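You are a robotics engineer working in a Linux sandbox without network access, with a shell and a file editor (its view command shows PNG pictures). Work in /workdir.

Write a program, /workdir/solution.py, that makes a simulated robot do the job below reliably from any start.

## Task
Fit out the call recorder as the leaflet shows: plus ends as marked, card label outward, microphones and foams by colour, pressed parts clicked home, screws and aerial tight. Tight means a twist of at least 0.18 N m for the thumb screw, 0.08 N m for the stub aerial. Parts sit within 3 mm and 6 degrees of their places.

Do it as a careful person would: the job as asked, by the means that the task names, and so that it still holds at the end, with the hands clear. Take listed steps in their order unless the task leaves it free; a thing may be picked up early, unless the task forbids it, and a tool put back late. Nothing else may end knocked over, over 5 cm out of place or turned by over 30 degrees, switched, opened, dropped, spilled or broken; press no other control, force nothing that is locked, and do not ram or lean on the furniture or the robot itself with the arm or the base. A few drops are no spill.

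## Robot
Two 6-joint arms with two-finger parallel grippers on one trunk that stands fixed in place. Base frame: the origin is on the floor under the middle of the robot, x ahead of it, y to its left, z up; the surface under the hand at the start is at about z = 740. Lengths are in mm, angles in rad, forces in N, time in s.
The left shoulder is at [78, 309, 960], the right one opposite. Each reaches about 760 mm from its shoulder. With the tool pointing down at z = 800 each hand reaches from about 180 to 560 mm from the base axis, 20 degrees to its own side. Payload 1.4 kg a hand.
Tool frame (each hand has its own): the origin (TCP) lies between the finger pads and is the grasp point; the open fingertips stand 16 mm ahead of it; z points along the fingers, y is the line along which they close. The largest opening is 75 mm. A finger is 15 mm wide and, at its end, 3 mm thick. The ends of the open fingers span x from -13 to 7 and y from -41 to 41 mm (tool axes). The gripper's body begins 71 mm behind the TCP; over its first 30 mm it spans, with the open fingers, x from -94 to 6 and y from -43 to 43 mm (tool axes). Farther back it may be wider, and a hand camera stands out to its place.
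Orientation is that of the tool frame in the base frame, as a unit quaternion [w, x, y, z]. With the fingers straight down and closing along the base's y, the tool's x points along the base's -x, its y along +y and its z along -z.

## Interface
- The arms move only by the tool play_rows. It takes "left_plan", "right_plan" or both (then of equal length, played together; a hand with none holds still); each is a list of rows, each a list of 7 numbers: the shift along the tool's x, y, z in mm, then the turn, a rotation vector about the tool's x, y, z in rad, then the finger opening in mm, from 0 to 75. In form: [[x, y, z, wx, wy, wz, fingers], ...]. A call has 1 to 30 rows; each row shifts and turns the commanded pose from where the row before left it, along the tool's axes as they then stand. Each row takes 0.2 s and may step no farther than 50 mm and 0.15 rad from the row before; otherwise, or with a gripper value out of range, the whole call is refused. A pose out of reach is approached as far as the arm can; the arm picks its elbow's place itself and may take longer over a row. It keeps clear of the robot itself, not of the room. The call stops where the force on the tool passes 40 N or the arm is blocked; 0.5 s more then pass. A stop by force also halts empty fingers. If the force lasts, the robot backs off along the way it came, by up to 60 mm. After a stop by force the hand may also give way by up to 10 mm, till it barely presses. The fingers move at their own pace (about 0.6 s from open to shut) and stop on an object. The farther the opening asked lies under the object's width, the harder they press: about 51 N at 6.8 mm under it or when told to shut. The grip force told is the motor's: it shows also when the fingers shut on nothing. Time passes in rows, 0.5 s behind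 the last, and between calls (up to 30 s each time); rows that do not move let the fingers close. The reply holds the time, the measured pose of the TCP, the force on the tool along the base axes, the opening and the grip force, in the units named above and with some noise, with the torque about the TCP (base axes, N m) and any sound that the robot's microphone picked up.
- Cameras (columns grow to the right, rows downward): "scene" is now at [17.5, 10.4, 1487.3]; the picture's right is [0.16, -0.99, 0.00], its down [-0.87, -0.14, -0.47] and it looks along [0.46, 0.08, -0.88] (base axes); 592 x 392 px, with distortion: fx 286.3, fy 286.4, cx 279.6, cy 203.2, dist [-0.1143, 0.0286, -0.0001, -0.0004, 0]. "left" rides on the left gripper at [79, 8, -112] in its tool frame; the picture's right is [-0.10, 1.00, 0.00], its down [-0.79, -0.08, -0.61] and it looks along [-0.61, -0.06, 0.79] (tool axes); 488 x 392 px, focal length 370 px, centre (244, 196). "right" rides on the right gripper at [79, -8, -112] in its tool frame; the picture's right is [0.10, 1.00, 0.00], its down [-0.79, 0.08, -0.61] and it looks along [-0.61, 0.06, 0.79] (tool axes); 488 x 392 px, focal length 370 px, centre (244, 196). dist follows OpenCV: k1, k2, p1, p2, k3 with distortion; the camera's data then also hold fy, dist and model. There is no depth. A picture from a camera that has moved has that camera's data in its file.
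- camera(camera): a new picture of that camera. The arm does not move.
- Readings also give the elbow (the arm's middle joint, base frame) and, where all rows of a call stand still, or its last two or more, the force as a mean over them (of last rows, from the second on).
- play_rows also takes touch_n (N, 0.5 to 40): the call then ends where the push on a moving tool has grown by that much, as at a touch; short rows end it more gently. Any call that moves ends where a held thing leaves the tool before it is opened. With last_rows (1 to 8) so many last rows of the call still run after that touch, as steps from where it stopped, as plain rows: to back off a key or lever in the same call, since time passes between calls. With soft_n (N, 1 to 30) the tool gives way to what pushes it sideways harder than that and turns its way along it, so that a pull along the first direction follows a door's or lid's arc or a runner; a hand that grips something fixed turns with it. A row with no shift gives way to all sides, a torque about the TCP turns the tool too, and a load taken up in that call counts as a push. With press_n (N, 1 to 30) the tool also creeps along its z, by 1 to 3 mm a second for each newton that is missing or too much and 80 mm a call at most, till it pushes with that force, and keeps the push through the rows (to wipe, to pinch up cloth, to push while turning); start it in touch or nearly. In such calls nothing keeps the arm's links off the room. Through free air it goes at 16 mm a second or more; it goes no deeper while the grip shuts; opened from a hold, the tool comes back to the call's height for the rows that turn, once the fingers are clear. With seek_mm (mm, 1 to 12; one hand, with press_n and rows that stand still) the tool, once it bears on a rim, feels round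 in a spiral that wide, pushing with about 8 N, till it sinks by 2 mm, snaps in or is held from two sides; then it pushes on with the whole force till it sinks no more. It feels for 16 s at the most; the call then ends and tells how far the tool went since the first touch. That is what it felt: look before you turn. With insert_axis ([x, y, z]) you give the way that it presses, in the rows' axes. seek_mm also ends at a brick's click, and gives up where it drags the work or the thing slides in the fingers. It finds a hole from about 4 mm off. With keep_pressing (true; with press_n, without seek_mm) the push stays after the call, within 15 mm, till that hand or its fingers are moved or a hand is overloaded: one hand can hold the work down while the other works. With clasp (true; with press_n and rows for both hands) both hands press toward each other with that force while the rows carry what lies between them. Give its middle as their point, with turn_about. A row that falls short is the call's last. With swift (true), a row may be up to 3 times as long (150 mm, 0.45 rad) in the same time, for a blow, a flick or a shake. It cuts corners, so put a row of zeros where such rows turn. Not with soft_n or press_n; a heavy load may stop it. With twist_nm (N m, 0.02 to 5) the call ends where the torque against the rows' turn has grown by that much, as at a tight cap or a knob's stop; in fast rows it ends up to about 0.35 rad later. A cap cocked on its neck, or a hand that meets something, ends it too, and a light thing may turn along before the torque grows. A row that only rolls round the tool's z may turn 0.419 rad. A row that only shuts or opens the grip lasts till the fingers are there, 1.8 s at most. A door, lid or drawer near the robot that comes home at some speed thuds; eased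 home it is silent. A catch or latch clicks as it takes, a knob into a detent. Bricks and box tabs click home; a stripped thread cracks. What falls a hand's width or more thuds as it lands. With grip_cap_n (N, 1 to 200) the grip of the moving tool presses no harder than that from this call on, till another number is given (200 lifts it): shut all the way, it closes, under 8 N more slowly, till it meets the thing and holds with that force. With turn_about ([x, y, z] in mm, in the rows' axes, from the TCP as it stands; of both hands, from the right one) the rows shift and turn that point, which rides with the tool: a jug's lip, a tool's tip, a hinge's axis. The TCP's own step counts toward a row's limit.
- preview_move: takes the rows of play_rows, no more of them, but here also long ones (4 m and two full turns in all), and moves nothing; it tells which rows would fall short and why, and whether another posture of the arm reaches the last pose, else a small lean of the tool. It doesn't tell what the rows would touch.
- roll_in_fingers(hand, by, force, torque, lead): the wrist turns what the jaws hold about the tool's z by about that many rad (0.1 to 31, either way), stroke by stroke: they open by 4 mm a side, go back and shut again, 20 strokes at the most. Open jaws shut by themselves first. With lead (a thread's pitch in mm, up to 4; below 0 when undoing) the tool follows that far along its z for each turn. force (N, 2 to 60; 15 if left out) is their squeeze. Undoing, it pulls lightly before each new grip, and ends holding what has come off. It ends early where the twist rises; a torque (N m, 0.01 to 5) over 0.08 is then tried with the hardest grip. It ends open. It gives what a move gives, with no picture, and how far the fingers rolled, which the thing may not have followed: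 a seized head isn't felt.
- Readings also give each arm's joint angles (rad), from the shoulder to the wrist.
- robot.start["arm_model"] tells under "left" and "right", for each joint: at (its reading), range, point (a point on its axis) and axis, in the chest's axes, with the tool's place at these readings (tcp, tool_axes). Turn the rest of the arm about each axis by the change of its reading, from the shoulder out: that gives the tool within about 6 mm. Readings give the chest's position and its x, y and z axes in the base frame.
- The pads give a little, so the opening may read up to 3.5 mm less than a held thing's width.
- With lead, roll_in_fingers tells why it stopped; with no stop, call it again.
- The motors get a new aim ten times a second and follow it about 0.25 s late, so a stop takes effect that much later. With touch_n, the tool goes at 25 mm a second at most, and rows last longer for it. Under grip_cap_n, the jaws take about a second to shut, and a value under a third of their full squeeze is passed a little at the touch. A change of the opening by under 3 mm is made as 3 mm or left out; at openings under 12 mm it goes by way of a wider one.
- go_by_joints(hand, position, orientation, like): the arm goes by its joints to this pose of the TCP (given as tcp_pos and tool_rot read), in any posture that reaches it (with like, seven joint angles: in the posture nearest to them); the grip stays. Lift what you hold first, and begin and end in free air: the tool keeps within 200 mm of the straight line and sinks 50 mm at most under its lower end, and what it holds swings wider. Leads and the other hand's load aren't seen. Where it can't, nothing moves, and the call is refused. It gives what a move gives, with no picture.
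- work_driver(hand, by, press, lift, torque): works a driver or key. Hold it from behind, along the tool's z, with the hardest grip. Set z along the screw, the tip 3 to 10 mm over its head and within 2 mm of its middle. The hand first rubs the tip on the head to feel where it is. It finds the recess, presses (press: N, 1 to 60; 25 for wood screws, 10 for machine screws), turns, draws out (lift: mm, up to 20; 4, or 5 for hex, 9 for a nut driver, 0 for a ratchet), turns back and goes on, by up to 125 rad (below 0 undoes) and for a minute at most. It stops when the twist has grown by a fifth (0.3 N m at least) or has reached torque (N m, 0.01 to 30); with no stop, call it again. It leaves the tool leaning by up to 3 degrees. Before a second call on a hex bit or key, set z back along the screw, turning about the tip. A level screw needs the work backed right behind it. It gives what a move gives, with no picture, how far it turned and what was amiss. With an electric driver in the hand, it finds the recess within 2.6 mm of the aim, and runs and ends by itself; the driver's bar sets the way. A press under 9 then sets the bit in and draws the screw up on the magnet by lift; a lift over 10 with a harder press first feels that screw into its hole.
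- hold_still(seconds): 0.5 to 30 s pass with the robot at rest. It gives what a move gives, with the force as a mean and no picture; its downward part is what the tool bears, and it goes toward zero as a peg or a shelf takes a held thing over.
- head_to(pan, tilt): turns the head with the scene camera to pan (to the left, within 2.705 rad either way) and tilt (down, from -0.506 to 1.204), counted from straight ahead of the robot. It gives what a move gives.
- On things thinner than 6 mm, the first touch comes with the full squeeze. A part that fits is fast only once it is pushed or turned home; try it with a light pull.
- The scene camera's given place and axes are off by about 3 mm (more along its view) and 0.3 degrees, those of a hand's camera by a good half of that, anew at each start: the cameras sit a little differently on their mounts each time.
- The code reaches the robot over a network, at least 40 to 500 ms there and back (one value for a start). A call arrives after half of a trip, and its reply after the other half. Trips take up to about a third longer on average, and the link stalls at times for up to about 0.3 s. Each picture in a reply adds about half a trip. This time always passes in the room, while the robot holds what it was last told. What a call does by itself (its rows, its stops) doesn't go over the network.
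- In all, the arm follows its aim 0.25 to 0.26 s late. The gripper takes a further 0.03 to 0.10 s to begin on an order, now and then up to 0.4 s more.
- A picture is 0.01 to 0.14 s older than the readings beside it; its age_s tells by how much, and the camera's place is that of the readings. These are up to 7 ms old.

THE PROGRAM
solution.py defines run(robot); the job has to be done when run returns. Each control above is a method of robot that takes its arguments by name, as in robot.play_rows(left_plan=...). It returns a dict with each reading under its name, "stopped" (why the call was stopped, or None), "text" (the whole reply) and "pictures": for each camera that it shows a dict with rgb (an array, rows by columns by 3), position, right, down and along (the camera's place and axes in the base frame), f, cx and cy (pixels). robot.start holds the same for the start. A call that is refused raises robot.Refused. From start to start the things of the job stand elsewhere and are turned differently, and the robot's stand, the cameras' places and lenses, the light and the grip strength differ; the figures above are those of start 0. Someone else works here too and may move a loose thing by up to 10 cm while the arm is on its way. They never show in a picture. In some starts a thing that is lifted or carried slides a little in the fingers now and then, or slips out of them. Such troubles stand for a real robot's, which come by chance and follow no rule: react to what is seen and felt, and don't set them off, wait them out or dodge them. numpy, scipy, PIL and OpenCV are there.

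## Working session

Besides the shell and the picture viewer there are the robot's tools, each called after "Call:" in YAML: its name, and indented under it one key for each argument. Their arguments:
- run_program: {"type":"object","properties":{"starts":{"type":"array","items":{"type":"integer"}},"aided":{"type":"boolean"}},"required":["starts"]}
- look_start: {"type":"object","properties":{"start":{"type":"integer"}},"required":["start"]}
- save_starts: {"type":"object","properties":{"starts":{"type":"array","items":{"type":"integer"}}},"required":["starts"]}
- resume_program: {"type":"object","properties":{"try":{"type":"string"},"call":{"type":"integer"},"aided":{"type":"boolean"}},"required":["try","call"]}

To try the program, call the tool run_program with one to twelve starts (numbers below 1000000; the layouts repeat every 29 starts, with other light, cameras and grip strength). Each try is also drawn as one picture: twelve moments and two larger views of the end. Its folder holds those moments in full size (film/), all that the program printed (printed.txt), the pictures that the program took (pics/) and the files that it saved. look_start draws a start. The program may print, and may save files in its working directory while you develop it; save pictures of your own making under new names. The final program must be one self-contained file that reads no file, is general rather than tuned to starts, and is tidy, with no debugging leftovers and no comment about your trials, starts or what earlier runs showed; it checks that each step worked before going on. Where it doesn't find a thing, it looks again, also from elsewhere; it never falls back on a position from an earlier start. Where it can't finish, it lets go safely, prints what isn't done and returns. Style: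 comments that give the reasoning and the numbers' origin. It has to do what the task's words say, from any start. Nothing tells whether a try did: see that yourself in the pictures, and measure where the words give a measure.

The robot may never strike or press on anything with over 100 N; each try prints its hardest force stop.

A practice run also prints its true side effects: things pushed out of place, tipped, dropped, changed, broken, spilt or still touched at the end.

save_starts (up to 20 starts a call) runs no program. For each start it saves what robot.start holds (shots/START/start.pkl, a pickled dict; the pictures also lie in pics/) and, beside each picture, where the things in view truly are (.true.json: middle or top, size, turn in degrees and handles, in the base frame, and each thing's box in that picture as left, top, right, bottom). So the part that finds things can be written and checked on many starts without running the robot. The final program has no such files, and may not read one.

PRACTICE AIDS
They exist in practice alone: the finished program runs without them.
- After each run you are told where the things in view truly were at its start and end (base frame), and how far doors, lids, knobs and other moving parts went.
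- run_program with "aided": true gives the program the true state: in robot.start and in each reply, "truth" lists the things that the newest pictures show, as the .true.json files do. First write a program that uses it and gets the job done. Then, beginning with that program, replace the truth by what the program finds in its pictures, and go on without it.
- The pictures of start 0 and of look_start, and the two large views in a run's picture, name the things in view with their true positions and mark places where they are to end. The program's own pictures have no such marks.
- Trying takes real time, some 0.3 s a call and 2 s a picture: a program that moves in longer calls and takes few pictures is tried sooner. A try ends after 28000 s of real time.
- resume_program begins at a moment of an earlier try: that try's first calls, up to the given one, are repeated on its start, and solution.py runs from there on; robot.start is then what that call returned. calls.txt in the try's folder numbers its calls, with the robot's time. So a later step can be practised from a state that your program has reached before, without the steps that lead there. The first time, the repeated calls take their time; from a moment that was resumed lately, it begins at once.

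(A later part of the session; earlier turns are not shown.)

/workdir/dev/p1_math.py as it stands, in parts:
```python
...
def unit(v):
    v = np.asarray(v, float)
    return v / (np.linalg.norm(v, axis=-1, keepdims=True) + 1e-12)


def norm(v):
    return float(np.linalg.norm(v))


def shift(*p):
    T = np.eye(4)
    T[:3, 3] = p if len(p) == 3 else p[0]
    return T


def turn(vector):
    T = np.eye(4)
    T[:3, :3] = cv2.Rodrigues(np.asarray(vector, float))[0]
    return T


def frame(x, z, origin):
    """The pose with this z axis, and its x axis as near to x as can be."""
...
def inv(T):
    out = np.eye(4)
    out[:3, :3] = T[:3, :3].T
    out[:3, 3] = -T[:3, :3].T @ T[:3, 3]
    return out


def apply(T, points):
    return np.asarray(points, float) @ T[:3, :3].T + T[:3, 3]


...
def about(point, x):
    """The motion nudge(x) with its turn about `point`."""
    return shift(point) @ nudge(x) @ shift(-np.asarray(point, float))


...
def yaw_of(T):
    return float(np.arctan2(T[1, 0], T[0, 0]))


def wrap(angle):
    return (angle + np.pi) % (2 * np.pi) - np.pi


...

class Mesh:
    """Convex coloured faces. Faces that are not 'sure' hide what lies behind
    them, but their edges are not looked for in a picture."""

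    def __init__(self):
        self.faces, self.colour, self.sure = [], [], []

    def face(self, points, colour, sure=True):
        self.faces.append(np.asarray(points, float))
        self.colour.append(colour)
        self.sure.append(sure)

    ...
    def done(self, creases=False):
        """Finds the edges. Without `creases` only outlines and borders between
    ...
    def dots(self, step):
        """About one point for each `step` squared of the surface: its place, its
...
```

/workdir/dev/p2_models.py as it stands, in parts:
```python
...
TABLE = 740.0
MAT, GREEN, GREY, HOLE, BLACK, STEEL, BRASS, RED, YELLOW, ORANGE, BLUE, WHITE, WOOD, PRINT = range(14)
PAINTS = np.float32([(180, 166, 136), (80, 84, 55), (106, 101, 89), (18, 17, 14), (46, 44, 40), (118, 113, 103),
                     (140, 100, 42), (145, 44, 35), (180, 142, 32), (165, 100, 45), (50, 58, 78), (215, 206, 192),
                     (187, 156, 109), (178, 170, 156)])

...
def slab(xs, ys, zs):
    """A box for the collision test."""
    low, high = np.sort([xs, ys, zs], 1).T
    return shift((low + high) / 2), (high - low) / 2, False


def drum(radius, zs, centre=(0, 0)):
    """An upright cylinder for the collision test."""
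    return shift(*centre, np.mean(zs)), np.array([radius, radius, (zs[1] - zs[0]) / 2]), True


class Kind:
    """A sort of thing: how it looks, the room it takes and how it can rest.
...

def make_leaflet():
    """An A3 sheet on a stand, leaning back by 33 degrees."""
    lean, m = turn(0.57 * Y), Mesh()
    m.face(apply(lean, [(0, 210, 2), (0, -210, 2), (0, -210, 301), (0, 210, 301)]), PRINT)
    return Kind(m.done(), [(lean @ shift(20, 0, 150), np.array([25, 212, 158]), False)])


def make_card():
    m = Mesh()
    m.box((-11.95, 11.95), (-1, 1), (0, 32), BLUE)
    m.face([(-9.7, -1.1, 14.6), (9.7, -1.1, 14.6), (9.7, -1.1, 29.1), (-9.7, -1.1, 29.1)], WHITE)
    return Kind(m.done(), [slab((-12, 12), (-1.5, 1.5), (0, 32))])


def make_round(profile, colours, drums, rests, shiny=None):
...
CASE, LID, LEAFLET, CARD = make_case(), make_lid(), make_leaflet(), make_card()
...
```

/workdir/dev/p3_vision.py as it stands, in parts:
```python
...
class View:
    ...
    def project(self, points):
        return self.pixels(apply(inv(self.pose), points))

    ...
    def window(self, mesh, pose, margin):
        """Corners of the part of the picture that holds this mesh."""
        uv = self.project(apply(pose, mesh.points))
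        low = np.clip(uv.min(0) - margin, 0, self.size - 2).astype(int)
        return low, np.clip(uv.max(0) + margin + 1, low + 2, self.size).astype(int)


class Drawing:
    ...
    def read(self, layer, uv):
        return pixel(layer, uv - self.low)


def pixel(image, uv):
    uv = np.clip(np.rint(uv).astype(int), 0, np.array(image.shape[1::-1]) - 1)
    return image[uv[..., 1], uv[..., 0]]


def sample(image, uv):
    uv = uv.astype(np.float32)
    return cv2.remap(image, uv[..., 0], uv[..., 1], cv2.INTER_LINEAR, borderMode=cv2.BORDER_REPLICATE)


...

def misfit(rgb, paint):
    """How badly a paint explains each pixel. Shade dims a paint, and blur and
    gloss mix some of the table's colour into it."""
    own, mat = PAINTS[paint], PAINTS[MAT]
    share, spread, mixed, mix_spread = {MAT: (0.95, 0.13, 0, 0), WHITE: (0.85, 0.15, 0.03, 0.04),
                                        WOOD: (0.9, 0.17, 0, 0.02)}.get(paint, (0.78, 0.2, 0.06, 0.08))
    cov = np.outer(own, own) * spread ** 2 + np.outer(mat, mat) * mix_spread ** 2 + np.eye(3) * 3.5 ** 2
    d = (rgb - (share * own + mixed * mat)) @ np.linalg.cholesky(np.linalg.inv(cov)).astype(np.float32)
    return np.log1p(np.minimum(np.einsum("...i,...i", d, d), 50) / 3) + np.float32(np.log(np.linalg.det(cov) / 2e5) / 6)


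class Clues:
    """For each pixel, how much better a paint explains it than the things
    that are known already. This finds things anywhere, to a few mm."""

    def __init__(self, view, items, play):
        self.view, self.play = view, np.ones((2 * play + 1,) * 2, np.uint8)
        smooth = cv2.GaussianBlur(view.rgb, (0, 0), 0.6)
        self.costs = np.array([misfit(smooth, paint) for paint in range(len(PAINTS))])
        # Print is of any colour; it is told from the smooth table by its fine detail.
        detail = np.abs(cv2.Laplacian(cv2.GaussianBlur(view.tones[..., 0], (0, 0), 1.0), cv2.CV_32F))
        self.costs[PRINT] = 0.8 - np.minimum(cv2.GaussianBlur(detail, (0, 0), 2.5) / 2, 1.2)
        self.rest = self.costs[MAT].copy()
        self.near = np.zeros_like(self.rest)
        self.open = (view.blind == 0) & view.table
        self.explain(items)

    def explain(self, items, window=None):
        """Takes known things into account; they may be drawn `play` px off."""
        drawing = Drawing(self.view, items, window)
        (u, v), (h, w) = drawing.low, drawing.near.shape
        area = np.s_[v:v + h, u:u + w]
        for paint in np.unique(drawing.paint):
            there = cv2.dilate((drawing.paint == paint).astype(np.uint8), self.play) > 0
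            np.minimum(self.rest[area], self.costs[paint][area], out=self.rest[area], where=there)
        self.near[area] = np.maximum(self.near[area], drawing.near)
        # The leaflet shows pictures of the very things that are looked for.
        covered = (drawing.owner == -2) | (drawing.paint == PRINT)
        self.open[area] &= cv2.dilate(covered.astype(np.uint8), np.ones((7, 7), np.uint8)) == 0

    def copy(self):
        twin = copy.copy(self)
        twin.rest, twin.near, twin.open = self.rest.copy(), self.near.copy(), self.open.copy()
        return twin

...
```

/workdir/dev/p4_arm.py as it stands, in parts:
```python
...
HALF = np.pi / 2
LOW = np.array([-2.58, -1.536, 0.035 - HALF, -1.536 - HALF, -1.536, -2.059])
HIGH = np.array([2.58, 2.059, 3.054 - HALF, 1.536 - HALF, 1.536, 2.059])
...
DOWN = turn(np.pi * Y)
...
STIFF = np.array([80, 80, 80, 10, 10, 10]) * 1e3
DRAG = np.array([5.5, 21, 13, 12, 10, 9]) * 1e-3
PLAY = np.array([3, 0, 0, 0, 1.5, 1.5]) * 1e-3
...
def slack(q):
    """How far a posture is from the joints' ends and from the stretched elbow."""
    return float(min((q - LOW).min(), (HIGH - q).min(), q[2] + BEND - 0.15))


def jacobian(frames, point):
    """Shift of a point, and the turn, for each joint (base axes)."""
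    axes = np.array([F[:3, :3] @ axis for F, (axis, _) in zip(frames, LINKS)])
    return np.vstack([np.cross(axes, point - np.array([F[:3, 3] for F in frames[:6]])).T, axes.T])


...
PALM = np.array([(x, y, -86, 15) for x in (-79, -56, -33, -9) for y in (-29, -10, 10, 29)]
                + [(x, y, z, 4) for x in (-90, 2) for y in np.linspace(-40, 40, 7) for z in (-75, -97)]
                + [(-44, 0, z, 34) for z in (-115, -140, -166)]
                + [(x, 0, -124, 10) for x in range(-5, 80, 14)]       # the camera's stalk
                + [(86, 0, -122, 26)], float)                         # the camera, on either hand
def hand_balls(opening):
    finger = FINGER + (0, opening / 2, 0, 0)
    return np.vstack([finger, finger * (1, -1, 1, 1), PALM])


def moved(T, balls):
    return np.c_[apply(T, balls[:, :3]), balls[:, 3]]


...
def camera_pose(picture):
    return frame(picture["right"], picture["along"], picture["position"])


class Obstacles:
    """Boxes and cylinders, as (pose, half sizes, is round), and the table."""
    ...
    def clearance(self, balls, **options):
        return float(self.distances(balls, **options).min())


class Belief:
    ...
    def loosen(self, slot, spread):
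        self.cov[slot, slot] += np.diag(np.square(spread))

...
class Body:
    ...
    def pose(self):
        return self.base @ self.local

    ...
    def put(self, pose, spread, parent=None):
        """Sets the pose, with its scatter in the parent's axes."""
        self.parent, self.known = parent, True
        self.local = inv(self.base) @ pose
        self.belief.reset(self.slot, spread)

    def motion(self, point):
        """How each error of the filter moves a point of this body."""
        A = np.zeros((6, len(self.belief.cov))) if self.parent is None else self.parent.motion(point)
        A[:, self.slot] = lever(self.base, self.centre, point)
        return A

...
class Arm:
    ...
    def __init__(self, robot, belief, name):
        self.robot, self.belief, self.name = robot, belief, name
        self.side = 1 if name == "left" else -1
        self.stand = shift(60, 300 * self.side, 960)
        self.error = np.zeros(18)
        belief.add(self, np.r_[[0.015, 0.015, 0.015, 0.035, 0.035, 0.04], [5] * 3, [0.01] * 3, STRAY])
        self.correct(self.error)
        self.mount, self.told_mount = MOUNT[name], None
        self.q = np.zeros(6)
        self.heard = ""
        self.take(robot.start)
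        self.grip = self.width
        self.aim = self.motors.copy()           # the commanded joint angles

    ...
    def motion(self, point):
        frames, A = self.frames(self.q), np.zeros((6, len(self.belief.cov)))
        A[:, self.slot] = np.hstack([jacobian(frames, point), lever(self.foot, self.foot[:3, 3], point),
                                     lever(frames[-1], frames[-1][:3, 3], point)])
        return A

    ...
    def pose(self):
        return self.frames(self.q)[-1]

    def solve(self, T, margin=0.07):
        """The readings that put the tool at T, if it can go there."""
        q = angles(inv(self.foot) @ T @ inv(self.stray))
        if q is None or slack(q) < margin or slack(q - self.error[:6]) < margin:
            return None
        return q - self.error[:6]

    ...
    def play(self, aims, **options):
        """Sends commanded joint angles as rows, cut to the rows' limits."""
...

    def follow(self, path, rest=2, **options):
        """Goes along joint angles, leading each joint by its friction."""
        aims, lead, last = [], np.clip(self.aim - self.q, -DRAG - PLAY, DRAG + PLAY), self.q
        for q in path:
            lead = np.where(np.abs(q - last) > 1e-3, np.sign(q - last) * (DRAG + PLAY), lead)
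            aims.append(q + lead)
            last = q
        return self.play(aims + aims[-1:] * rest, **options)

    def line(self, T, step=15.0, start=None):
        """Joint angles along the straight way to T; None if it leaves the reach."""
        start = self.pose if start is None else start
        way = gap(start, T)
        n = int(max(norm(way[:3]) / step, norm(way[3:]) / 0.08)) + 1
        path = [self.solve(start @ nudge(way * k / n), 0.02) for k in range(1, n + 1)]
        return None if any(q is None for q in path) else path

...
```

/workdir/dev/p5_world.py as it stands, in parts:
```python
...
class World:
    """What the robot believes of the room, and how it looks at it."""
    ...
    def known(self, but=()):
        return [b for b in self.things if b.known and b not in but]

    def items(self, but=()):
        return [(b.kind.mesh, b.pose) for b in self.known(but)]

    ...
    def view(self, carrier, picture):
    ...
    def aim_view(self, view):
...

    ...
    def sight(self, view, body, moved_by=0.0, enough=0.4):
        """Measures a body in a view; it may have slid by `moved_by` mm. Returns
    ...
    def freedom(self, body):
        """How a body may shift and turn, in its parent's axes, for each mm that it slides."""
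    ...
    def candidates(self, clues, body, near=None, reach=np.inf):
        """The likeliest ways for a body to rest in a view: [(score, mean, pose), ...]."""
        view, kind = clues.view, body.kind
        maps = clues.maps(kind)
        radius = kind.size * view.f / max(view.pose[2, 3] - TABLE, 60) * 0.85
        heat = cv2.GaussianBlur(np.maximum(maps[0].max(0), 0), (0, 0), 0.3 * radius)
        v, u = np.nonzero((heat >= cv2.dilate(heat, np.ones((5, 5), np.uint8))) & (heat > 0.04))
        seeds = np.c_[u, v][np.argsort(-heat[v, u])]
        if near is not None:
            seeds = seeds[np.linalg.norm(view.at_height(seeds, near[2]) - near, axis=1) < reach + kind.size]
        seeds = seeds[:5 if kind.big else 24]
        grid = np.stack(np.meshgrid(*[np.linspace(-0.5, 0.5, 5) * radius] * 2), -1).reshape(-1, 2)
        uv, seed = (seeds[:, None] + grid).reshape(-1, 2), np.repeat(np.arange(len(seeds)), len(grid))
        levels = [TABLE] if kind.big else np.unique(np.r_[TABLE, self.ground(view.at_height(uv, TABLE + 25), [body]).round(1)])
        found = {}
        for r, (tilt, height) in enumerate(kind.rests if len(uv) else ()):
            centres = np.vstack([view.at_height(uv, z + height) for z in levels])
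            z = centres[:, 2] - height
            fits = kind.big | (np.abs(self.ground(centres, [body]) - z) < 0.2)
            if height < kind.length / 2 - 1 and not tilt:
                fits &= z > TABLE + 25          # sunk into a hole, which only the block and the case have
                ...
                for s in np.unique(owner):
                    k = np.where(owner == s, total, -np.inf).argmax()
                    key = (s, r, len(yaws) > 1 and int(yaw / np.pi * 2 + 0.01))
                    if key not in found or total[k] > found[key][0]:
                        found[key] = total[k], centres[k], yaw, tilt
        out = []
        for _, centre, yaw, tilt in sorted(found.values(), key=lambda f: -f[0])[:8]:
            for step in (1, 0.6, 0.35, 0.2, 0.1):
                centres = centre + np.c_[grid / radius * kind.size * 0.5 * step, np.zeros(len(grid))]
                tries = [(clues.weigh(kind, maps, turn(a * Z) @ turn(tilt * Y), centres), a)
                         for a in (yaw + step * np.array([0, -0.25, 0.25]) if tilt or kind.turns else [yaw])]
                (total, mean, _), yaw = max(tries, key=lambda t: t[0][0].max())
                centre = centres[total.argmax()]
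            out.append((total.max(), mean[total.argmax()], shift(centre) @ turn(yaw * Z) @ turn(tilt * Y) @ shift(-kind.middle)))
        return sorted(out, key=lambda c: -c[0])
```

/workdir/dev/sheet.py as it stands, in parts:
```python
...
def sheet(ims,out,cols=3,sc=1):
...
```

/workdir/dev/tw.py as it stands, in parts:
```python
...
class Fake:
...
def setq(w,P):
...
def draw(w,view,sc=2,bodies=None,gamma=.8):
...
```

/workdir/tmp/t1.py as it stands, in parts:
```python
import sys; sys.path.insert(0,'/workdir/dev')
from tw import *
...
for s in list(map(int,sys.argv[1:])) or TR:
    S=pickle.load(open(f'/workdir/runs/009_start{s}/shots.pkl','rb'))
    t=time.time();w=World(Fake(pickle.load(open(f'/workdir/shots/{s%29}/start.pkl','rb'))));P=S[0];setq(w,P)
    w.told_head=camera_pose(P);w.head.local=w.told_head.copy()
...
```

View /workdir/tmp/a.png

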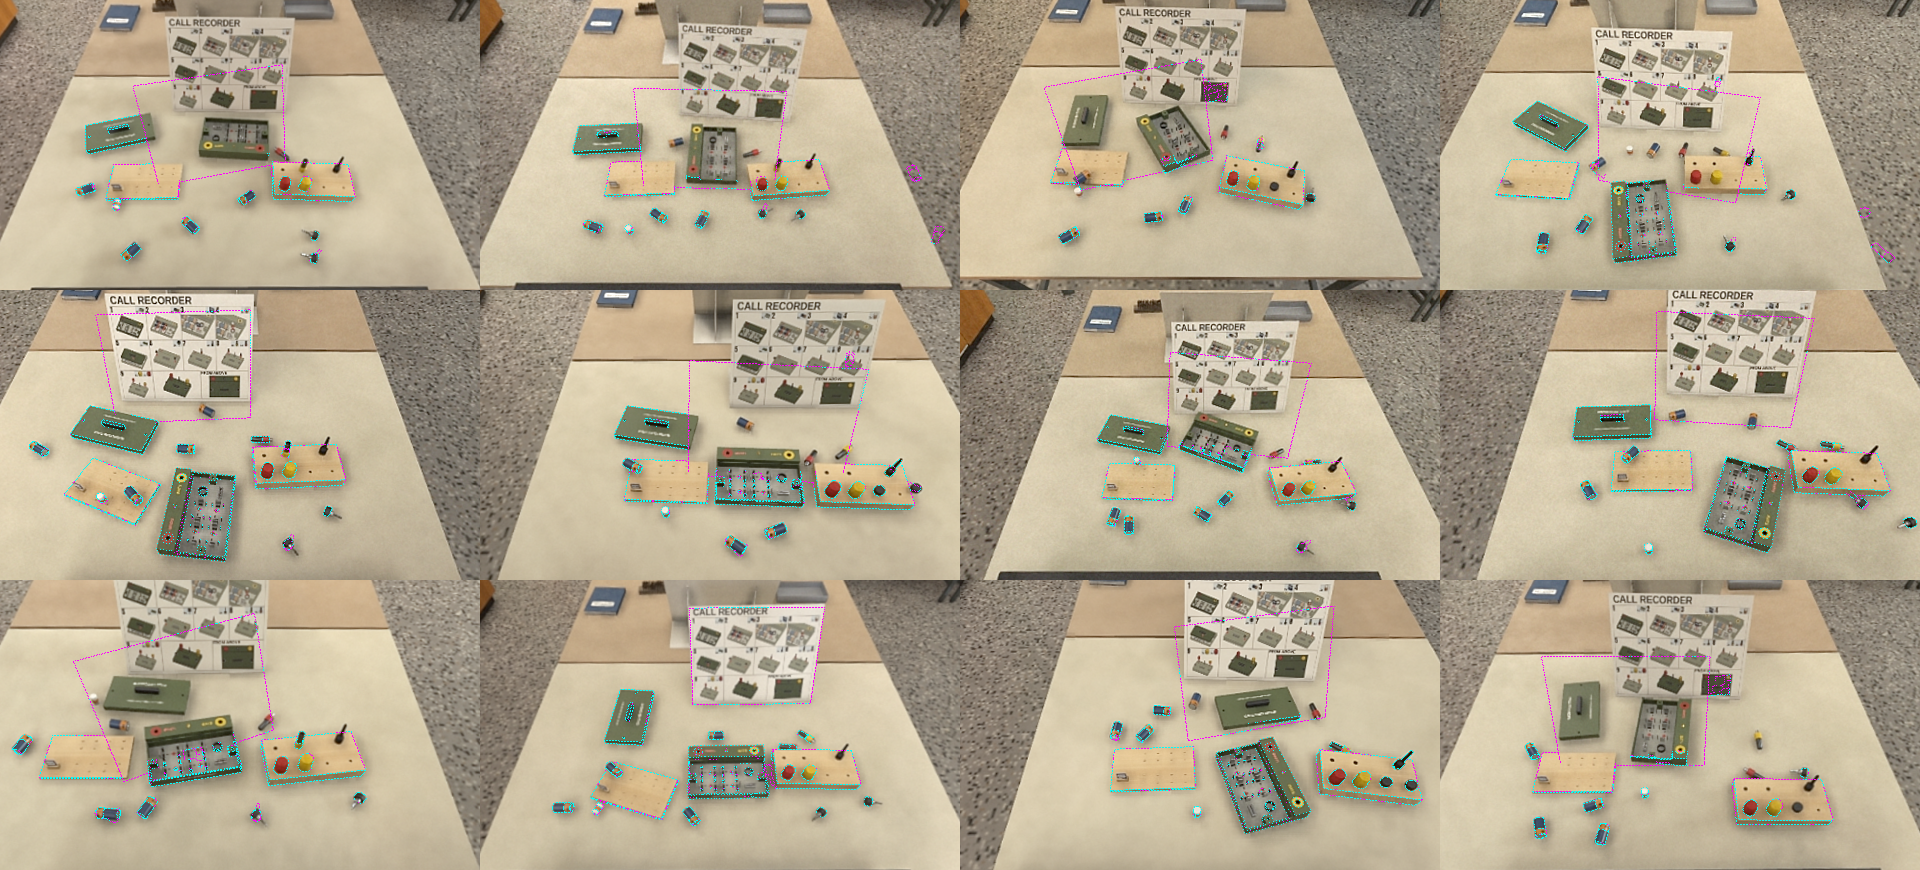

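```bash
cd /workdir && cat > tmp/t3.py <<'E'
import sys; sys.path.insert(0,'/workdir/dev')
from tw import *
s=52;S=pickle.load(open(f'/workdir/runs/009_start{s}/shots.pkl','rb'))
w=World(Fake(pickle.load(open(f'/workdir/shots/{s%29}/start.pkl','rb'))));P=S[0];setq(w,P)
w.told_head=camera_pose(P);w.head.local=w.told_head.copy();v=w.view(w.head,P);cl=Clues(v,[],1)
for b in w.things[:5]:
    c=w.candidates(cl,b);b.put(c[0][2],w.freedom(b)*5);print(w.sight(v,b,enough=.1));cl.explain(w.items())
T=w.leaflet.pose@turn(.57*Y);print(w.leaflet.pose)
yy,zz=np.meshgrid(np.arange(240,-240,-.5),np.arange(330,-30,-.5));uv=v.project(apply(T,np.stack([0*yy,yy,zz],-1)))
im=np.clip(sample(v.rgb,uv),0,255).astype(np.uint8)
for y in range(-200,201,50): cv2.putText(im,str(y),(int((240-y)*2),715),0,.4,(255,0,0));im[:,int((240-y)*2)]=(0,0,255)
for z in range(0,301,50): cv2.putText(im,str(z),(0,int((330-z)*2)),0,.4,(255,0,0));im[int((330-z)*2)]=(0,0,255)
sheet([im],'/workdir/tmp/a.png',1)
for y,z in((-130,45),(0,45),(140,40),(50,130),(150,130),(-50,220),(70,70)): print(y,z,pixel(v.rgb,v.project(apply(T,(0,y,z)))))
E
python tmp/t3.py
```

```text
0.7114770210966321
0.7538924899858822
0.4590551595737374
0.5581675505751826
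0.2508765301350523
[[   1.     -0.03   -0.01  756.17]
 [   0.03    1.      0.   -142.59]
 [   0.01   -0.      1.    740.24]
 [   0.      0.      0.      1.  ]]
-130 45 [43.73 44.43 35.4 ]
0 45 [59.66 62.37 43.47]
140 40 [100.86  96.57  78.15]
50 130 [120.84 117.11  96.18]
150 130 [65.97 63.37 51.51]
-50 220 [153.89 144.85 129.53]
70 70 [196.62 187.15 168.67]
```

View /workdir/tmp/a.png

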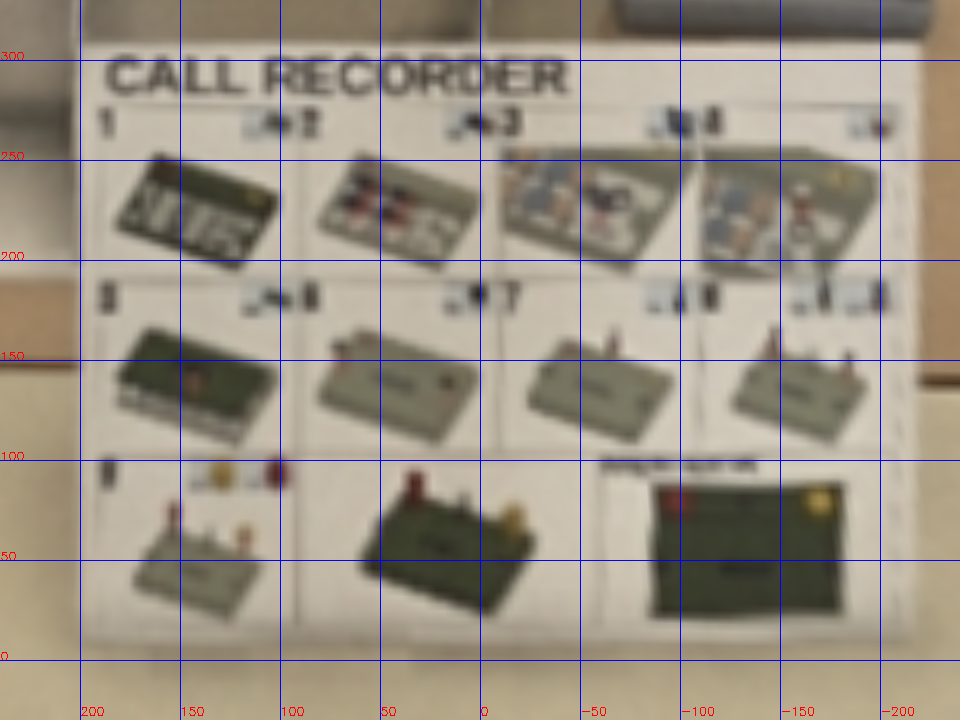

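```bash
cd /workdir && python - <<'E'
s=open('dev/p2_models.py').read()
a=s.index("def make_leaflet");b=s.index("def make_card")
s=s[:a]+'''def make_leaflet():
    """An A3 sheet on a stand, leaning back by 33 degrees. It is known by its three darkest pictures."""
    lean, m, dark = turn(0.57 * Y), Mesh(), Mesh()
    m.face(apply(lean, [(0, 210, 2), (0, -210, 2), (0, -210, 301), (0, 210, 301)]), PAPER)
    for corners in ([(-77, 14), (-173, 14), (-173, 81), (-77, 81)], [(69, 42), (3, 14), (-19, 53), (45, 76)],
                    [(190, 136), (128, 112), (111, 135), (172, 159)]):
        for mesh in (m, dark):
            mesh.face(apply(lean, [(-0.3, y, z) for y, z in corners]), GREEN)
    kind = Kind(m.done(), [(lean @ shift(20, 0, 150), np.array([25, 212, 158]), False)])
    kind.dots = dark.done().dots(8)
    return kind


'''+s[b:]
s=s.replace("PRINT = range","PAPER = range").replace("(178, 170, 156)]","(205, 195, 177)]")
open('dev/p2_models.py','w').write(s)
s=open('dev/p3_vision.py').read()
a=s.index("        # Print is of any");b=s.index("        self.rest = self.costs")
s=s[:a]+s[b:]
s=s.replace("""        covered = (drawing.owner == -2) | (drawing.paint == PRINT)
""","""        covered = (drawing.owner == -2) | np.isin(drawing.owner, [k for k, (m, _) in enumerate(items) if m is LEAFLET.mesh])
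""")
a=s.index("def misfit(");b=s.index("class Clues")
s=s[:a]+'''def misfit(rgb, paint, blur=0.06):
    """How badly a paint explains each pixel. Shade dims a paint; gloss, and
    blur by about the share `blur`, mix the colour of table or wood into it."""
    own, mat = PAINTS[paint], PAINTS[MAT]
    share, spread, mixed = {MAT: (0.95, 0.13, 0), WOOD: (0.9, 0.17, 0), WHITE: (0.85, 0.15, 0.03)}.get(paint, (0.78, 0.2, blur))
    ways = np.array([own * spread, mat * (mixed + 0.02), (PAINTS[WOOD] - mat) * mixed * 1.5])
    cov = ways.T @ ways + np.eye(3) * 3.5 ** 2
    d = (rgb - (share * own + mixed * mat)) @ np.linalg.cholesky(np.linalg.inv(cov)).astype(np.float32)
    return np.log1p(np.minimum(np.einsum("...i,...i", d, d), 50) / 3) + np.float32(np.log(np.linalg.det(cov) / 2e5) / 6)


'''+s[b:]
s=s.replace("""        smooth = cv2.GaussianBlur(view.rgb, (0, 0), 0.6)
        self.costs = np.array([misfit(smooth, paint) for paint in range(len(PAINTS))])""","""        smooth = cv2.GaussianBlur(view.rgb, (0, 0), 0.5)
        blur = 0.04 + 0.035 * (view.pose[2, 3] - TABLE) / view.f        # it grows with the size of a pixel
        self.costs = np.array([misfit(smooth, paint, blur) for paint in range(len(PAINTS))])""")
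open('dev/p3_vision.py','w').write(s)
s=open('dev/p5_world.py').read()
s=s.replace("""        grid = np.stack(np.meshgrid(*[np.linspace(-0.5, 0.5, 5) * radius] * 2), -1).reshape(-1, 2)
        uv, seed = (seeds[:, None] + grid).reshape(-1, 2), np.repeat(np.arange(len(seeds)), len(grid))""",
"""        spread = square(9) * 0.65 * radius
        uv, seed = (seeds[:, None] + spread).reshape(-1, 2), np.repeat(np.arange(len(seeds)), len(spread))""")
s=s.replace("""centre + np.c_[grid / radius * kind.size * 0.5 * step, np.zeros(len(grid))]""","""centre + np.c_[square(5) * kind.size * 0.2 * step, np.zeros(25)]""")
s=s.replace("seeds[:5 if kind.big else 24]","seeds[:5 if kind.big else 16]")
s=s.replace("""            out.append((total.max(), mean[total.argmax()], shift""","""            # Where it is a close call, a thing that can stand is taken to stand.
            out.append((total.max() * (1 if tilt else 1.1), mean[total.argmax()], shift""")
s+='''
    def search(self, view, bodies, near=None, reach=np.inf):
        """Looks for bodies anywhere in a view, or within `reach` of a point. Parts resemble
        each other, so whichever explains most takes its place first. Returns those found."""
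        self.aim_view(view)
        was = {b: b.known for b in bodies}
        for b in bodies:
            b.known = False
        clues, found = Clues(view, self.items(), 1 if view.carrier is self.head else 4), []
        queue = [[np.inf, None, b] for b in bodies]
        while queue:
            # Large things come first and in their order, as the others lie on and behind them.
            entry = queue[0] if queue[0][2].kind.big else max(queue, key=lambda e: e[0])
            _, pose, body = entry
            if pose is None:
                score, mean, pose = (self.candidates(clues, body, near, reach) or [(0, 0, None)])[0]
                for e in queue:
                    if e[2].kind is body.kind:
                        e[:2] = score, pose
                if mean < (0.5 if body.kind.big else 0.12):
                    queue = [e for e in queue if e[2].kind is not body.kind]
                continue
            queue = [[score, None, b] for score, _, b in queue if b is not body]
            self.anchor(view, body, pose)
            if body.kind.big:
                self.sight(view, body, enough=0.25)
            clues.explain(self.items(), view.window(body.kind.mesh, body.pose, 6))
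            found.append(body)
        for b in bodies:
            b.known = b in found or (was[b] and near is not None)
        return found

    def anchor(self, view, body, pose):
        """Puts a body where a view shows it; sideways it shares that camera's errors."""
        body.put(pose, np.zeros(6))
        A = view.carrier.motion(body.centre) * np.array([1, 1, 0, 0, 0, 1])[:, None]
        cov = self.belief.cov
        cov[body.slot] = A @ cov
        cov[:, body.slot] = cov @ A.T
        self.belief.loosen(body.slot, self.freedom(body) * (2 + 0.005 * norm(body.centre - view.pose[:3, 3])))
'''
open('dev/p5_world.py','w').write(s)
s=open('dev/p1_math.py').read()
s=s.replace("class Mesh:",'''def square(n):
    """A grid of n by n points between -1 and 1."""
    return np.stack(np.meshgrid(*[np.linspace(-1, 1, n)] * 2), -1).reshape(-1, 2)


class Mesh:''')
open('dev/p1_math.py','w').write(s)
E
cat > tmp/t1.py <<'E'
import sys; sys.path.insert(0,'/workdir/dev')
from tw import *
ims=[];TR=pickle.load(open('/workdir/tmp/truth9.pkl','rb'))
for s in list(map(int,sys.argv[1:])) or TR:
    S=pickle.load(open(f'/workdir/runs/009_start{s}/shots.pkl','rb'))
    t=time.time();w=World(Fake(pickle.load(open(f'/workdir/shots/{s%29}/start.pkl','rb'))));P=S[0];setq(w,P)
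    w.told_head=camera_pose(P);w.head.local=w.told_head.copy()
    v=w.view(w.head,P);line=f'{s}'
    w.search(v,[b for b in w.things if b is not w.card])
    for b in w.things:
        if b is w.card: continue
        if not b.known: line+=f' | {b.name} NONE';continue
        if b is w.leaflet: continue
        T=min([w.head.pose@inv(TR[s][2])@T for n,T in TR[s][1].items() if n.rstrip('1234')==b.name.rstrip('1234')],key=lambda T:norm(apply(T,b.kind.middle)-b.centre))
        e=norm(apply(T,b.kind.middle)-b.centre);ang=np.degrees(np.arccos(min(1,T[:3,2]@b.pose[:3,2]))) if not b.kind.turns else np.degrees(abs(wrap(b.kind.turns*(yaw_of(T)-yaw_of(b.pose)))))
        line+='' if e<9 and ang<25 else f' | {b.name} e{e:.0f} a{ang:.0f}'
    print(line,round(time.time()-t,1));im=draw(w,v,1);ims.append(im[40:330,80:560])
sheet(ims,'/workdir/tmp/a.png',4)
E
python tmp/t1.py
```

```text
29 | yellow microphone e11 a94 | drier e4 a168 2.3
32 | yellow microphone e318 a94 | aerial e100 a98 2.2
34 | screw 1 e34 a180 2.1
36 2.2
38 2.1
41 | screw 1 e20 a90 2.2
43 | drier e12 a0 2.1
46 | screw 2 e19 a58 2.0
49 2.2
52 | aerial e222 a98 2.2
54 2.1
56 | aerial e219 a90 2.0
```

```bash
cd /workdir
python - <<'E'
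s=open('dev/p4_arm.py').read()
a=s.index("    def follow(");b=s.index("    def line(")
s=s[:a]+'''    def sag(self, q):
        """What the command must lead by for the joints to bear the load."""
        frames = self.frames(q)
        return jacobian(frames, apply(frames[-1], self.load_at))[2] * self.load / STIFF if self.load else np.zeros(6)

    def follow(self, path, rest=2, **options):
        """Goes along joint angles, leading each joint by its friction."""
        aims, last = [], self.q
        lead = np.clip(self.aim - self.q - self.sag(self.q), -DRAG - PLAY, DRAG + PLAY)
        for q in path:
            lead = np.where(np.abs(q - last) > 1e-3, np.sign(q - last) * (DRAG + PLAY), lead)
            aims.append(q + lead + self.sag(q))
            last = q
        return self.play(aims + aims[-1:] * rest, **options)

    def eased(self, joints, share):
        """The command with these joints nearer the middle of their friction, so that they stay put."""
        aim, idle = self.aim.copy(), self.motors + self.sag(self.q)
        aim[joints] = (idle + share * (aim - idle))[joints]
        return aim

    def trim(self, tip, error, within, tries=8):
        """Removes error() = (x, y in mm, yaw in rad) at the tool's point `tip` with the
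        wrist alone. Its joints stick and slip, so each one's lag is learnt as it goes."""
        lag = {(j, s): s * DRAG[j] for j in (3, 4, 5) for s in (-1, 1)}
        for k in range(tries + 1):
            miss = error()
            if norm(miss[:2]) < within[0] and abs(miss[2]) < within[1]:
                return True
            if k == tries or norm(miss[:2]) > 12:
                return False
            frames = self.frames(self.q)
            J = jacobian(frames, apply(frames[-1], tip))[[0, 1, 5], 3:]
            n = 3 if abs(miss[2]) > 0.8 * within[1] else 2
            step = np.linalg.solve(J[:n, :n].T @ J[:n, :n] + np.eye(n) * 1e-4, J[:n, :n].T @ miss[:n])
            ways = {3 + i: int(np.sign(d)) for i, d in enumerate(step) if i == 2 or abs(d) * norm(J[:2, i]) > within[0] / 2}
            aim, before, sag = self.eased([0, 1, 2], 1.0 if k else 0.5), self.motors, self.sag(self.q)
            for j, s in ways.items():
                aim[j] = self.q[j] + step[j - 3] + s * PLAY[j] + lag[j, s] + sag[j]
            if not self.play([aim, aim]):
                return False
            for j, s in ways.items():
                lag[j, s] = (aim - self.motors - sag)[j] + s * 1e-3 * (abs(self.motors[j] - before[j]) < 1.2e-3)

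    def arc(self, tip):
        """Where the point `tip` goes for each mm that the shoulder alone lowers it."""
        frames = self.frames(self.q)
        way = jacobian(frames, apply(frames[-1], tip))[:3, 1]
        return way / -way[2], 1 / -way[2]

    def dip(self, tip, depth):
        """Lowers the hand by the shoulder alone, which keeps the other joints where they were trimmed."""
        aim = self.eased([3, 4, 5], 0.3)
        aim[1] = self.motors[1] + self.sag(self.q)[1] + DRAG[1] + depth * self.arc(tip)[1]
        return self.play([aim] * 3)

    def bear(self, tip, q, forces, **options):
        """Stays at the angles q and pushes down at `tip` with each force in turn. Every joint
        gets just the lead that its share of the force needs, so nothing is shoved sideways."""
        frames = self.frames(q)
        share = -jacobian(frames, apply(frames[-1], tip))[2] / STIFF
        return self.play([q + share * (f - self.load) + np.clip(share * f, -DRAG, DRAG) * [0, 1, 1, 0, 0, 0]
                          for f in forces], **options)

'''+s[b:]
s=s.replace('''        self.heard = ""
''','''        self.heard = ""
        self.load, self.load_at = 0.0, np.zeros(3)      # a held thing's weight in N, and where on the tool
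''')
open('dev/p4_arm.py','w').write(s)
E
cat > dev/p6_plan.py <<'E'
from p5_world import *

# ---------------------------------------------------------------- planning
# The trunk's platform and the head's mast, as the head's camera shows them.
TRUNK = [slab((-200, 170), (-420, 420), (0, 895)), drum(70, (895, 1500))]
HOVER = 45.0        # a hand comes and goes straight down and up over this height


class Grip:
    """The tool's pose on a thing, the thing's width there, and what speaks against it."""

    def __init__(self, pose, width, cost=0.0, fits=True):
        self.pose, self.width, self.cost = pose, width, cost
        self.fits = fits        # whether the thing can be fitted in this grip, or only moved


def grips(point, width, slants, depths=(7,), cost=0.0, across=(0,), fits=True):
    """Grips that close along y (turned by `across` about z) on a point, which then lies
    `depth` ahead of the TCP. The tool comes down -z, slanted about the closing line."""
    return [Grip(shift(point) @ turn(a * Z) @ turn(-np.radians(s) * Y) @ DOWN @ shift(1, 0, -d), width,
                 cost + 0.06 * (d - depths[0]), fits) for a in across for s in slants for d in depths]


def both(*degrees):
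    return sorted({s * d for d in degrees for s in (-1, 1)})


STEEP, ANY = both(0, 15, 30, 40), both(0, 15, 30, 45, 55, 65, 75, 90, 110, 130)
FLIPS = (0, np.pi)
GRIPS = {
    CELL: grips((0, 0, 24), 25.4, both(90, 75, 105, 60, 120, 50, 130), (9, 12))
    + grips((0, 0, 38), 25.4, both(0, 25, 40), fits=False) + grips((0, 0, 10), 25.4, both(180, 155, 140), fits=False)
    + [Grip(shift(0, 0, 24) @ turn(s * HALF * X) @ DOWN @ shift(1, 0, -9), 49, 1.0, False) for s in (-1, 1)],
    CARD: grips((0, 0, 25), 2, STEEP, (10,), across=FLIPS),
    DRIER: grips((0, 0, 22), 18.7, STEEP, (9,)) + grips((0, 0, 18), 18.7, both(45, 50), (11,))
    + grips((0, 0, 15), 18.7, both(65, 90, 115, 135), (11,), fits=False),
    SCREW: grips((0, 0, 39), 25.5, ANY, (8, 12)),
    AERIAL: grips((0, 0, 12), 20.8, ANY, (9, 12)),
    LID: grips((0, 0, 32), 9.7, STEEP, (10,), across=FLIPS) + grips((0, 0, 32), 68.8, STEEP, (10,), 1.0, (HALF, -HALF)),
    CASE: [g for x in (-35, 35) for g in grips((x, 58.5, 28), 45, STEEP, (8,), across=FLIPS)]
    + [g for x in (-60, -20, 20, 60) for g in grips((x, -79.6, 20), 2.8, STEEP, (8,), 1.5, FLIPS)]
    + [g for x in (-113.6, 113.6) for y in (-55, 12) for g in grips((x, y, 20), 2.8, STEEP, (8,), 2.0, (HALF, -HALF))]}
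for colour in SOCKETS:
    GRIPS[MICROPHONES[colour]] = grips((0, 0, 22), 20.2, ANY, (9, 12)) + grips((0, 0, 48), 15.6, ANY, (9, 12), 0.3)
    GRIPS[FOAMS[colour]] = grips((0, 0, 22), 31.8, ANY, (6,))


class Stance:
    """One way for an arm to be at a thing in a grip."""

    def __init__(self, arm, grip, tool, opening, cost):
        self.arm, self.grip, self.tool, self.opening, self.cost = arm, grip, tool, opening, cost
        # It comes and goes upward, as far as the fingers' plane allows.
        self.up = unit(Z - tool[:3, 1] * tool[2, 1])

    def raised(self, height):
        return shift(self.up * height) @ self.tool


def level(pose):
    """A round thing's pose, spun so that its y axis is level."""
    return pose if abs(pose[2, 2]) > 0.95 else frame(Z, pose[:3, 2], pose[:3, 3])


class Planner:
    """Chooses grips and ways that the arms can manage without touching anything."""

    def __init__(self, world):
        self.world = world

    def obstacles(self, but=(), arm=None):
        """All that stands still; with `arm`, the other arm too."""
        solids = [(b.pose @ pose, half, is_round) for b in self.world.known(but) if not isinstance(b.parent, Arm)
                  for pose, half, is_round in b.kind.solids]
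        other = arm and self.world.other(arm)
        return Obstacles(solids + TRUNK, other and other.balls(other.q, self.riders(other)))

    def riders(self, arm):
        """The balls of a hand and of what it holds."""
        return np.vstack([hand_balls(max(arm.width, arm.grip))]
                         + [moved(b.local, b.kind.balls) for b in self.world.things if b.parent is arm])

    def stances(self, arm, body, pose, grip, obstacles, placing=False, swivels=(0,)):
        """The ways to hold a body at `pose` in this grip, best first. A lying
        thing swivels into line as the fingers close on it."""
        kind, out = body.kind, []
        count = kind.turns or 24
        pose = pose if kind.turns else level(pose)
        own = Obstacles([(pose @ p, half, is_round) for p, half, is_round in kind.solids])
        pivot = apply(pose @ grip.pose, (-1, 0, 9))
        for swivel in swivels:
            there = about(pivot, np.r_[0, 0, 0, 0, 0, swivel]) @ pose
            if swivel and obstacles.clearance(moved(there, kind.balls) + (0, 0, 6, 0), table=False) < 0.5:
                continue
            for k in range(count):
                tool = there @ turn(2 * np.pi * k / count * Z) @ grip.pose
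                if tool[2, 2] > -0.4 or abs(tool[2, 1]) > 0.55:
                    continue
                stance = Stance(arm, grip, tool, 0, grip.cost + 3 * abs(swivel) + 3 * abs(tool[2, 1]))
                low, high = arm.solve(tool), arm.solve(stance.raised(HOVER))
                if low is None or high is None or own.clearance(moved(tool, PALM), table=False) < 4:
                    continue
                costs = []
                for spare in (7,) if placing else (16 + 30 * abs(swivel), 7 + 30 * abs(swivel)):
                    opening = min(grip.width + spare, 75)
                    room = self.room(arm, stance, low, opening, obstacles)
                    if room > 1.0:
                        costs.append((4 / room + 8 / (opening - grip.width), opening))
                if costs:
                    cost, stance.opening = min(costs)
                    stance.cost += cost + 0.12 / min(slack(low), slack(high), 0.5) + (2.5 if placing else 1) * (1 + tool[2, 2])
                    out.append(stance)
        return sorted(out, key=lambda s: s.cost)

    def room(self, arm, stance, q, opening, obstacles):
        """The least gap round a hand on its way to a stance, 8 mm at most. The
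        body and the links, whose shapes are rougher, need 4 mm more."""
        hand = hand_balls(opening)
        hand[-len(PALM):, 3] += 4
        room = min(obstacles.clearance(moved(stance.tool, hand), far=8), 8)
        if room > 1:
            balls = [moved(stance.raised(h), hand) for h in (8, 20, HOVER)] + [arm.balls(q, hand[:0])]
            room = min(room, obstacles.clearance(np.vstack(balls), far=8))
        return room

    def takes(self, body, pose=None, arms=None):
        """For each arm and grip, the best stance to take a body from where it lies."""
        pose = body.pose if pose is None else pose
        obstacles, best = self.obstacles([body]), {}
        lying = not body.kind.turns and abs(pose[2, 2]) < 0.5
        for swivels in ((0,), (-0.25, 0.25), (-0.5, 0.5))[:3 if lying else 1]:
            for arm in arms or self.world.arms:
                for grip in GRIPS[body.kind]:
                    if (arm, grip) not in best:
                        for stance in self.stances(arm, body, pose, grip, obstacles, swivels=swivels)[:1]:
                            best[arm, grip] = stance
        return best

    def route(self, arm, goal, start=None, but=(), room=12.0):
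        """Joint angles from `start` to `goal` through free air; None if there is no way."""
        start = arm.q if start is None else start
        obstacles, hand = self.obstacles(but, arm), self.riders(arm)

        def gap_at(q):
            return obstacles.clearance(arm.balls(q, hand), far=room + 1)

        def lifted(q, height, draw):
            T = arm.frames(q)[-1]
            inward = unit((arm.foot[:3, 3] - T[:3, 3]) * (1, 1, 0))
            up = arm.solve(shift(Z * height + inward * draw) @ T, 0.03) if height else q
            return np.clip(q - (0, height / 450, 0, 0, 0, 0), LOW + 0.05, HIGH - 0.05) if up is None else up

        # Near its ends the way may be as tight as the ends are.
        ends = [(q, min(gap_at(q) - 1.5, room)) for q in (start, goal)]
        for a, b, draw in ((0, 0, 0), (50, 0, 0), (0, 50, 0), (50, 50, 0), (110, 110, 0), (110, 110, 70), (190, 190, 70)):
            corners = [start, lifted(start, a, draw), lifted(goal, b, draw), goal]
            path = []
            for p, q in zip(corners, corners[1:]):
                n = int(np.ceil(np.abs((q - p) * (1.3, 1.3, 1.3, 1, 1, 0.5)).max() / 0.05))
                path += [p + (q - p) * (k + 1) / n for k in range(n)]
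            if all(gap_at(q) >= min(least + 60 * norm(q - end) for end, least in ends + [(q, room)]) for q in path):
                return path[::-2][::-1] or [goal]
        return None
E
cat > tmp/t4.py <<'E'
import sys; sys.path.insert(0,'/workdir/dev')
from tw import *
from p6_plan import *
TR=pickle.load(open('/workdir/tmp/truth9.pkl','rb'))
for s in list(map(int,sys.argv[1:])) or TR:
    w=World(Fake(pickle.load(open(f'/workdir/shots/{s%29}/start.pkl','rb'))));p=Planner(w);line=f'{s}';t=time.time()
    for b in w.things:
        if b.name in TR[s][1]: b.put(TR[s][1][b.name],np.zeros(6))
    for b in w.known():
        if b.kind in GRIPS:
            k=p.takes(b);line+=f' {b.name[:1]+b.name[-2:]}:{len(k)}/{min([x.cost for x in k.values()],default=0):.1f}' if k else f' [{b.name} NONE]'
    print(line,round(time.time()-t))
E
python tmp/t4.py
```

```text
29 cse:1/3.6 [lid NONE] ram:10/1.2 yam:10/1.2 rne:6/3.2 yne:26/1.6 c 1:38/1.4 c 2:26/1.4 c 3:31/1.4 c 4:32/1.4 aal:16/1.5 s 1:31/1.5 s 2:31/1.5 crd:14/1.2 der:2/1.8 6
32 cse:20/1.4 lid:2/3.3 ram:11/1.2 yam:10/1.2 rne:7/3.8 yne:33/1.6 c 1:3/3.7 c 2:30/1.4 c 3:36/1.4 c 4:41/1.4 aal:16/1.6 s 1:31/1.6 s 2:27/1.5 crd:14/1.3 der:14/1.2 6
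34 cse:1/3.5 [lid NONE] ram:11/1.3 yam:10/1.3 [red microphone NONE] yne:1/3.9 c 1:30/1.4 c 2:43/1.4 c 3:28/1.6 c 4:33/1.5 aal:16/1.5 s 1:18/1.3 [screw 2 NONE] crd:8/1.4 der:10/1.2 5
36 cse:74/1.2 [lid NONE] ram:12/1.3 yam:10/1.3 rne:1/5.3 yne:1/6.6 c 1:18/1.5 c 2:16/1.4 c 3:2/3.3 c 4:12/1.4 aal:16/1.6 s 1:30/1.5 s 2:20/1.5 crd:8/1.4 der:6/1.4 4
38 cse:85/1.2 lid:4/3.3 ram:14/1.3 yam:10/1.3 rne:3/5.1 yne:30/1.6 c 1:19/2.7 c 2:26/1.6 [cell 3 NONE] c 4:9/1.7 aal:16/1.6 s 1:30/1.5 s 2:25/1.5 crd:6/1.3 der:11/1.2 5
41 cse:71/1.3 lid:2/3.3 ram:8/1.2 yam:8/1.2 rne:8/2.6 yne:20/1.8 c 1:30/1.4 [cell 2 NONE] c 3:35/1.4 c 4:36/1.4 aal:16/1.5 s 1:16/1.3 s 2:18/1.3 crd:13/1.3 der:20/1.2 6
43 cse:18/2.8 lid:2/3.3 ram:10/1.2 yam:9/1.2 rne:24/1.8 yne:7/3.0 c 1:41/1.4 c 2:27/1.4 c 3:37/1.4 c 4:21/1.4 aal:16/1.5 s 1:25/1.5 s 2:20/1.5 crd:14/1.3 der:13/1.3 6
46 cse:70/1.2 lid:2/3.3 ram:8/1.2 yam:9/1.2 rne:4/3.1 yne:11/4.0 [cell 1 NONE] c 2:3/1.9 c 3:12/1.5 c 4:29/1.4 aal:16/1.7 s 1:16/2.1 s 2:8/1.5 crd:10/1.3 der:20/1.2 5
49 cse:55/1.4 [lid NONE] ram:11/1.2 yam:10/1.2 rne:5/3.0 yne:30/1.6 c 1:19/2.6 c 2:30/1.4 c 3:16/1.7 c 4:30/1.4 aal:16/1.5 s 1:39/1.5 s 2:19/1.5 crd:10/1.3 der:2/1.5 5
52 cse:72/1.4 lid:2/1.5 ram:10/1.2 yam:8/1.2 rne:8/2.8 yne:7/3.2 c 1:29/1.4 c 2:40/1.4 c 3:29/1.4 c 4:7/3.8 aal:16/1.5 s 1:22/1.5 s 2:24/1.5 crd:12/1.3 der:4/1.8 5
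54 cse:94/1.2 lid:2/3.5 ram:7/1.2 yam:8/1.2 rne:3/2.3 yne:8/2.5 c 1:7/1.7 c 2:1/4.3 c 3:7/1.7 [cell 4 NONE] aal:16/1.5 s 1:14/1.3 s 2:18/1.3 crd:12/1.3 der:20/1.2 5
56 cse:31/1.4 lid:2/1.5 ram:14/1.2 yam:10/1.2 rne:12/1.6 yne:10/1.8 c 1:25/1.5 c 2:12/1.4 c 3:37/1.4 c 4:11/1.5 aal:16/1.5 s 1:16/1.3 s 2:25/1.5 crd:14/1.3 der:19/1.2 6
```

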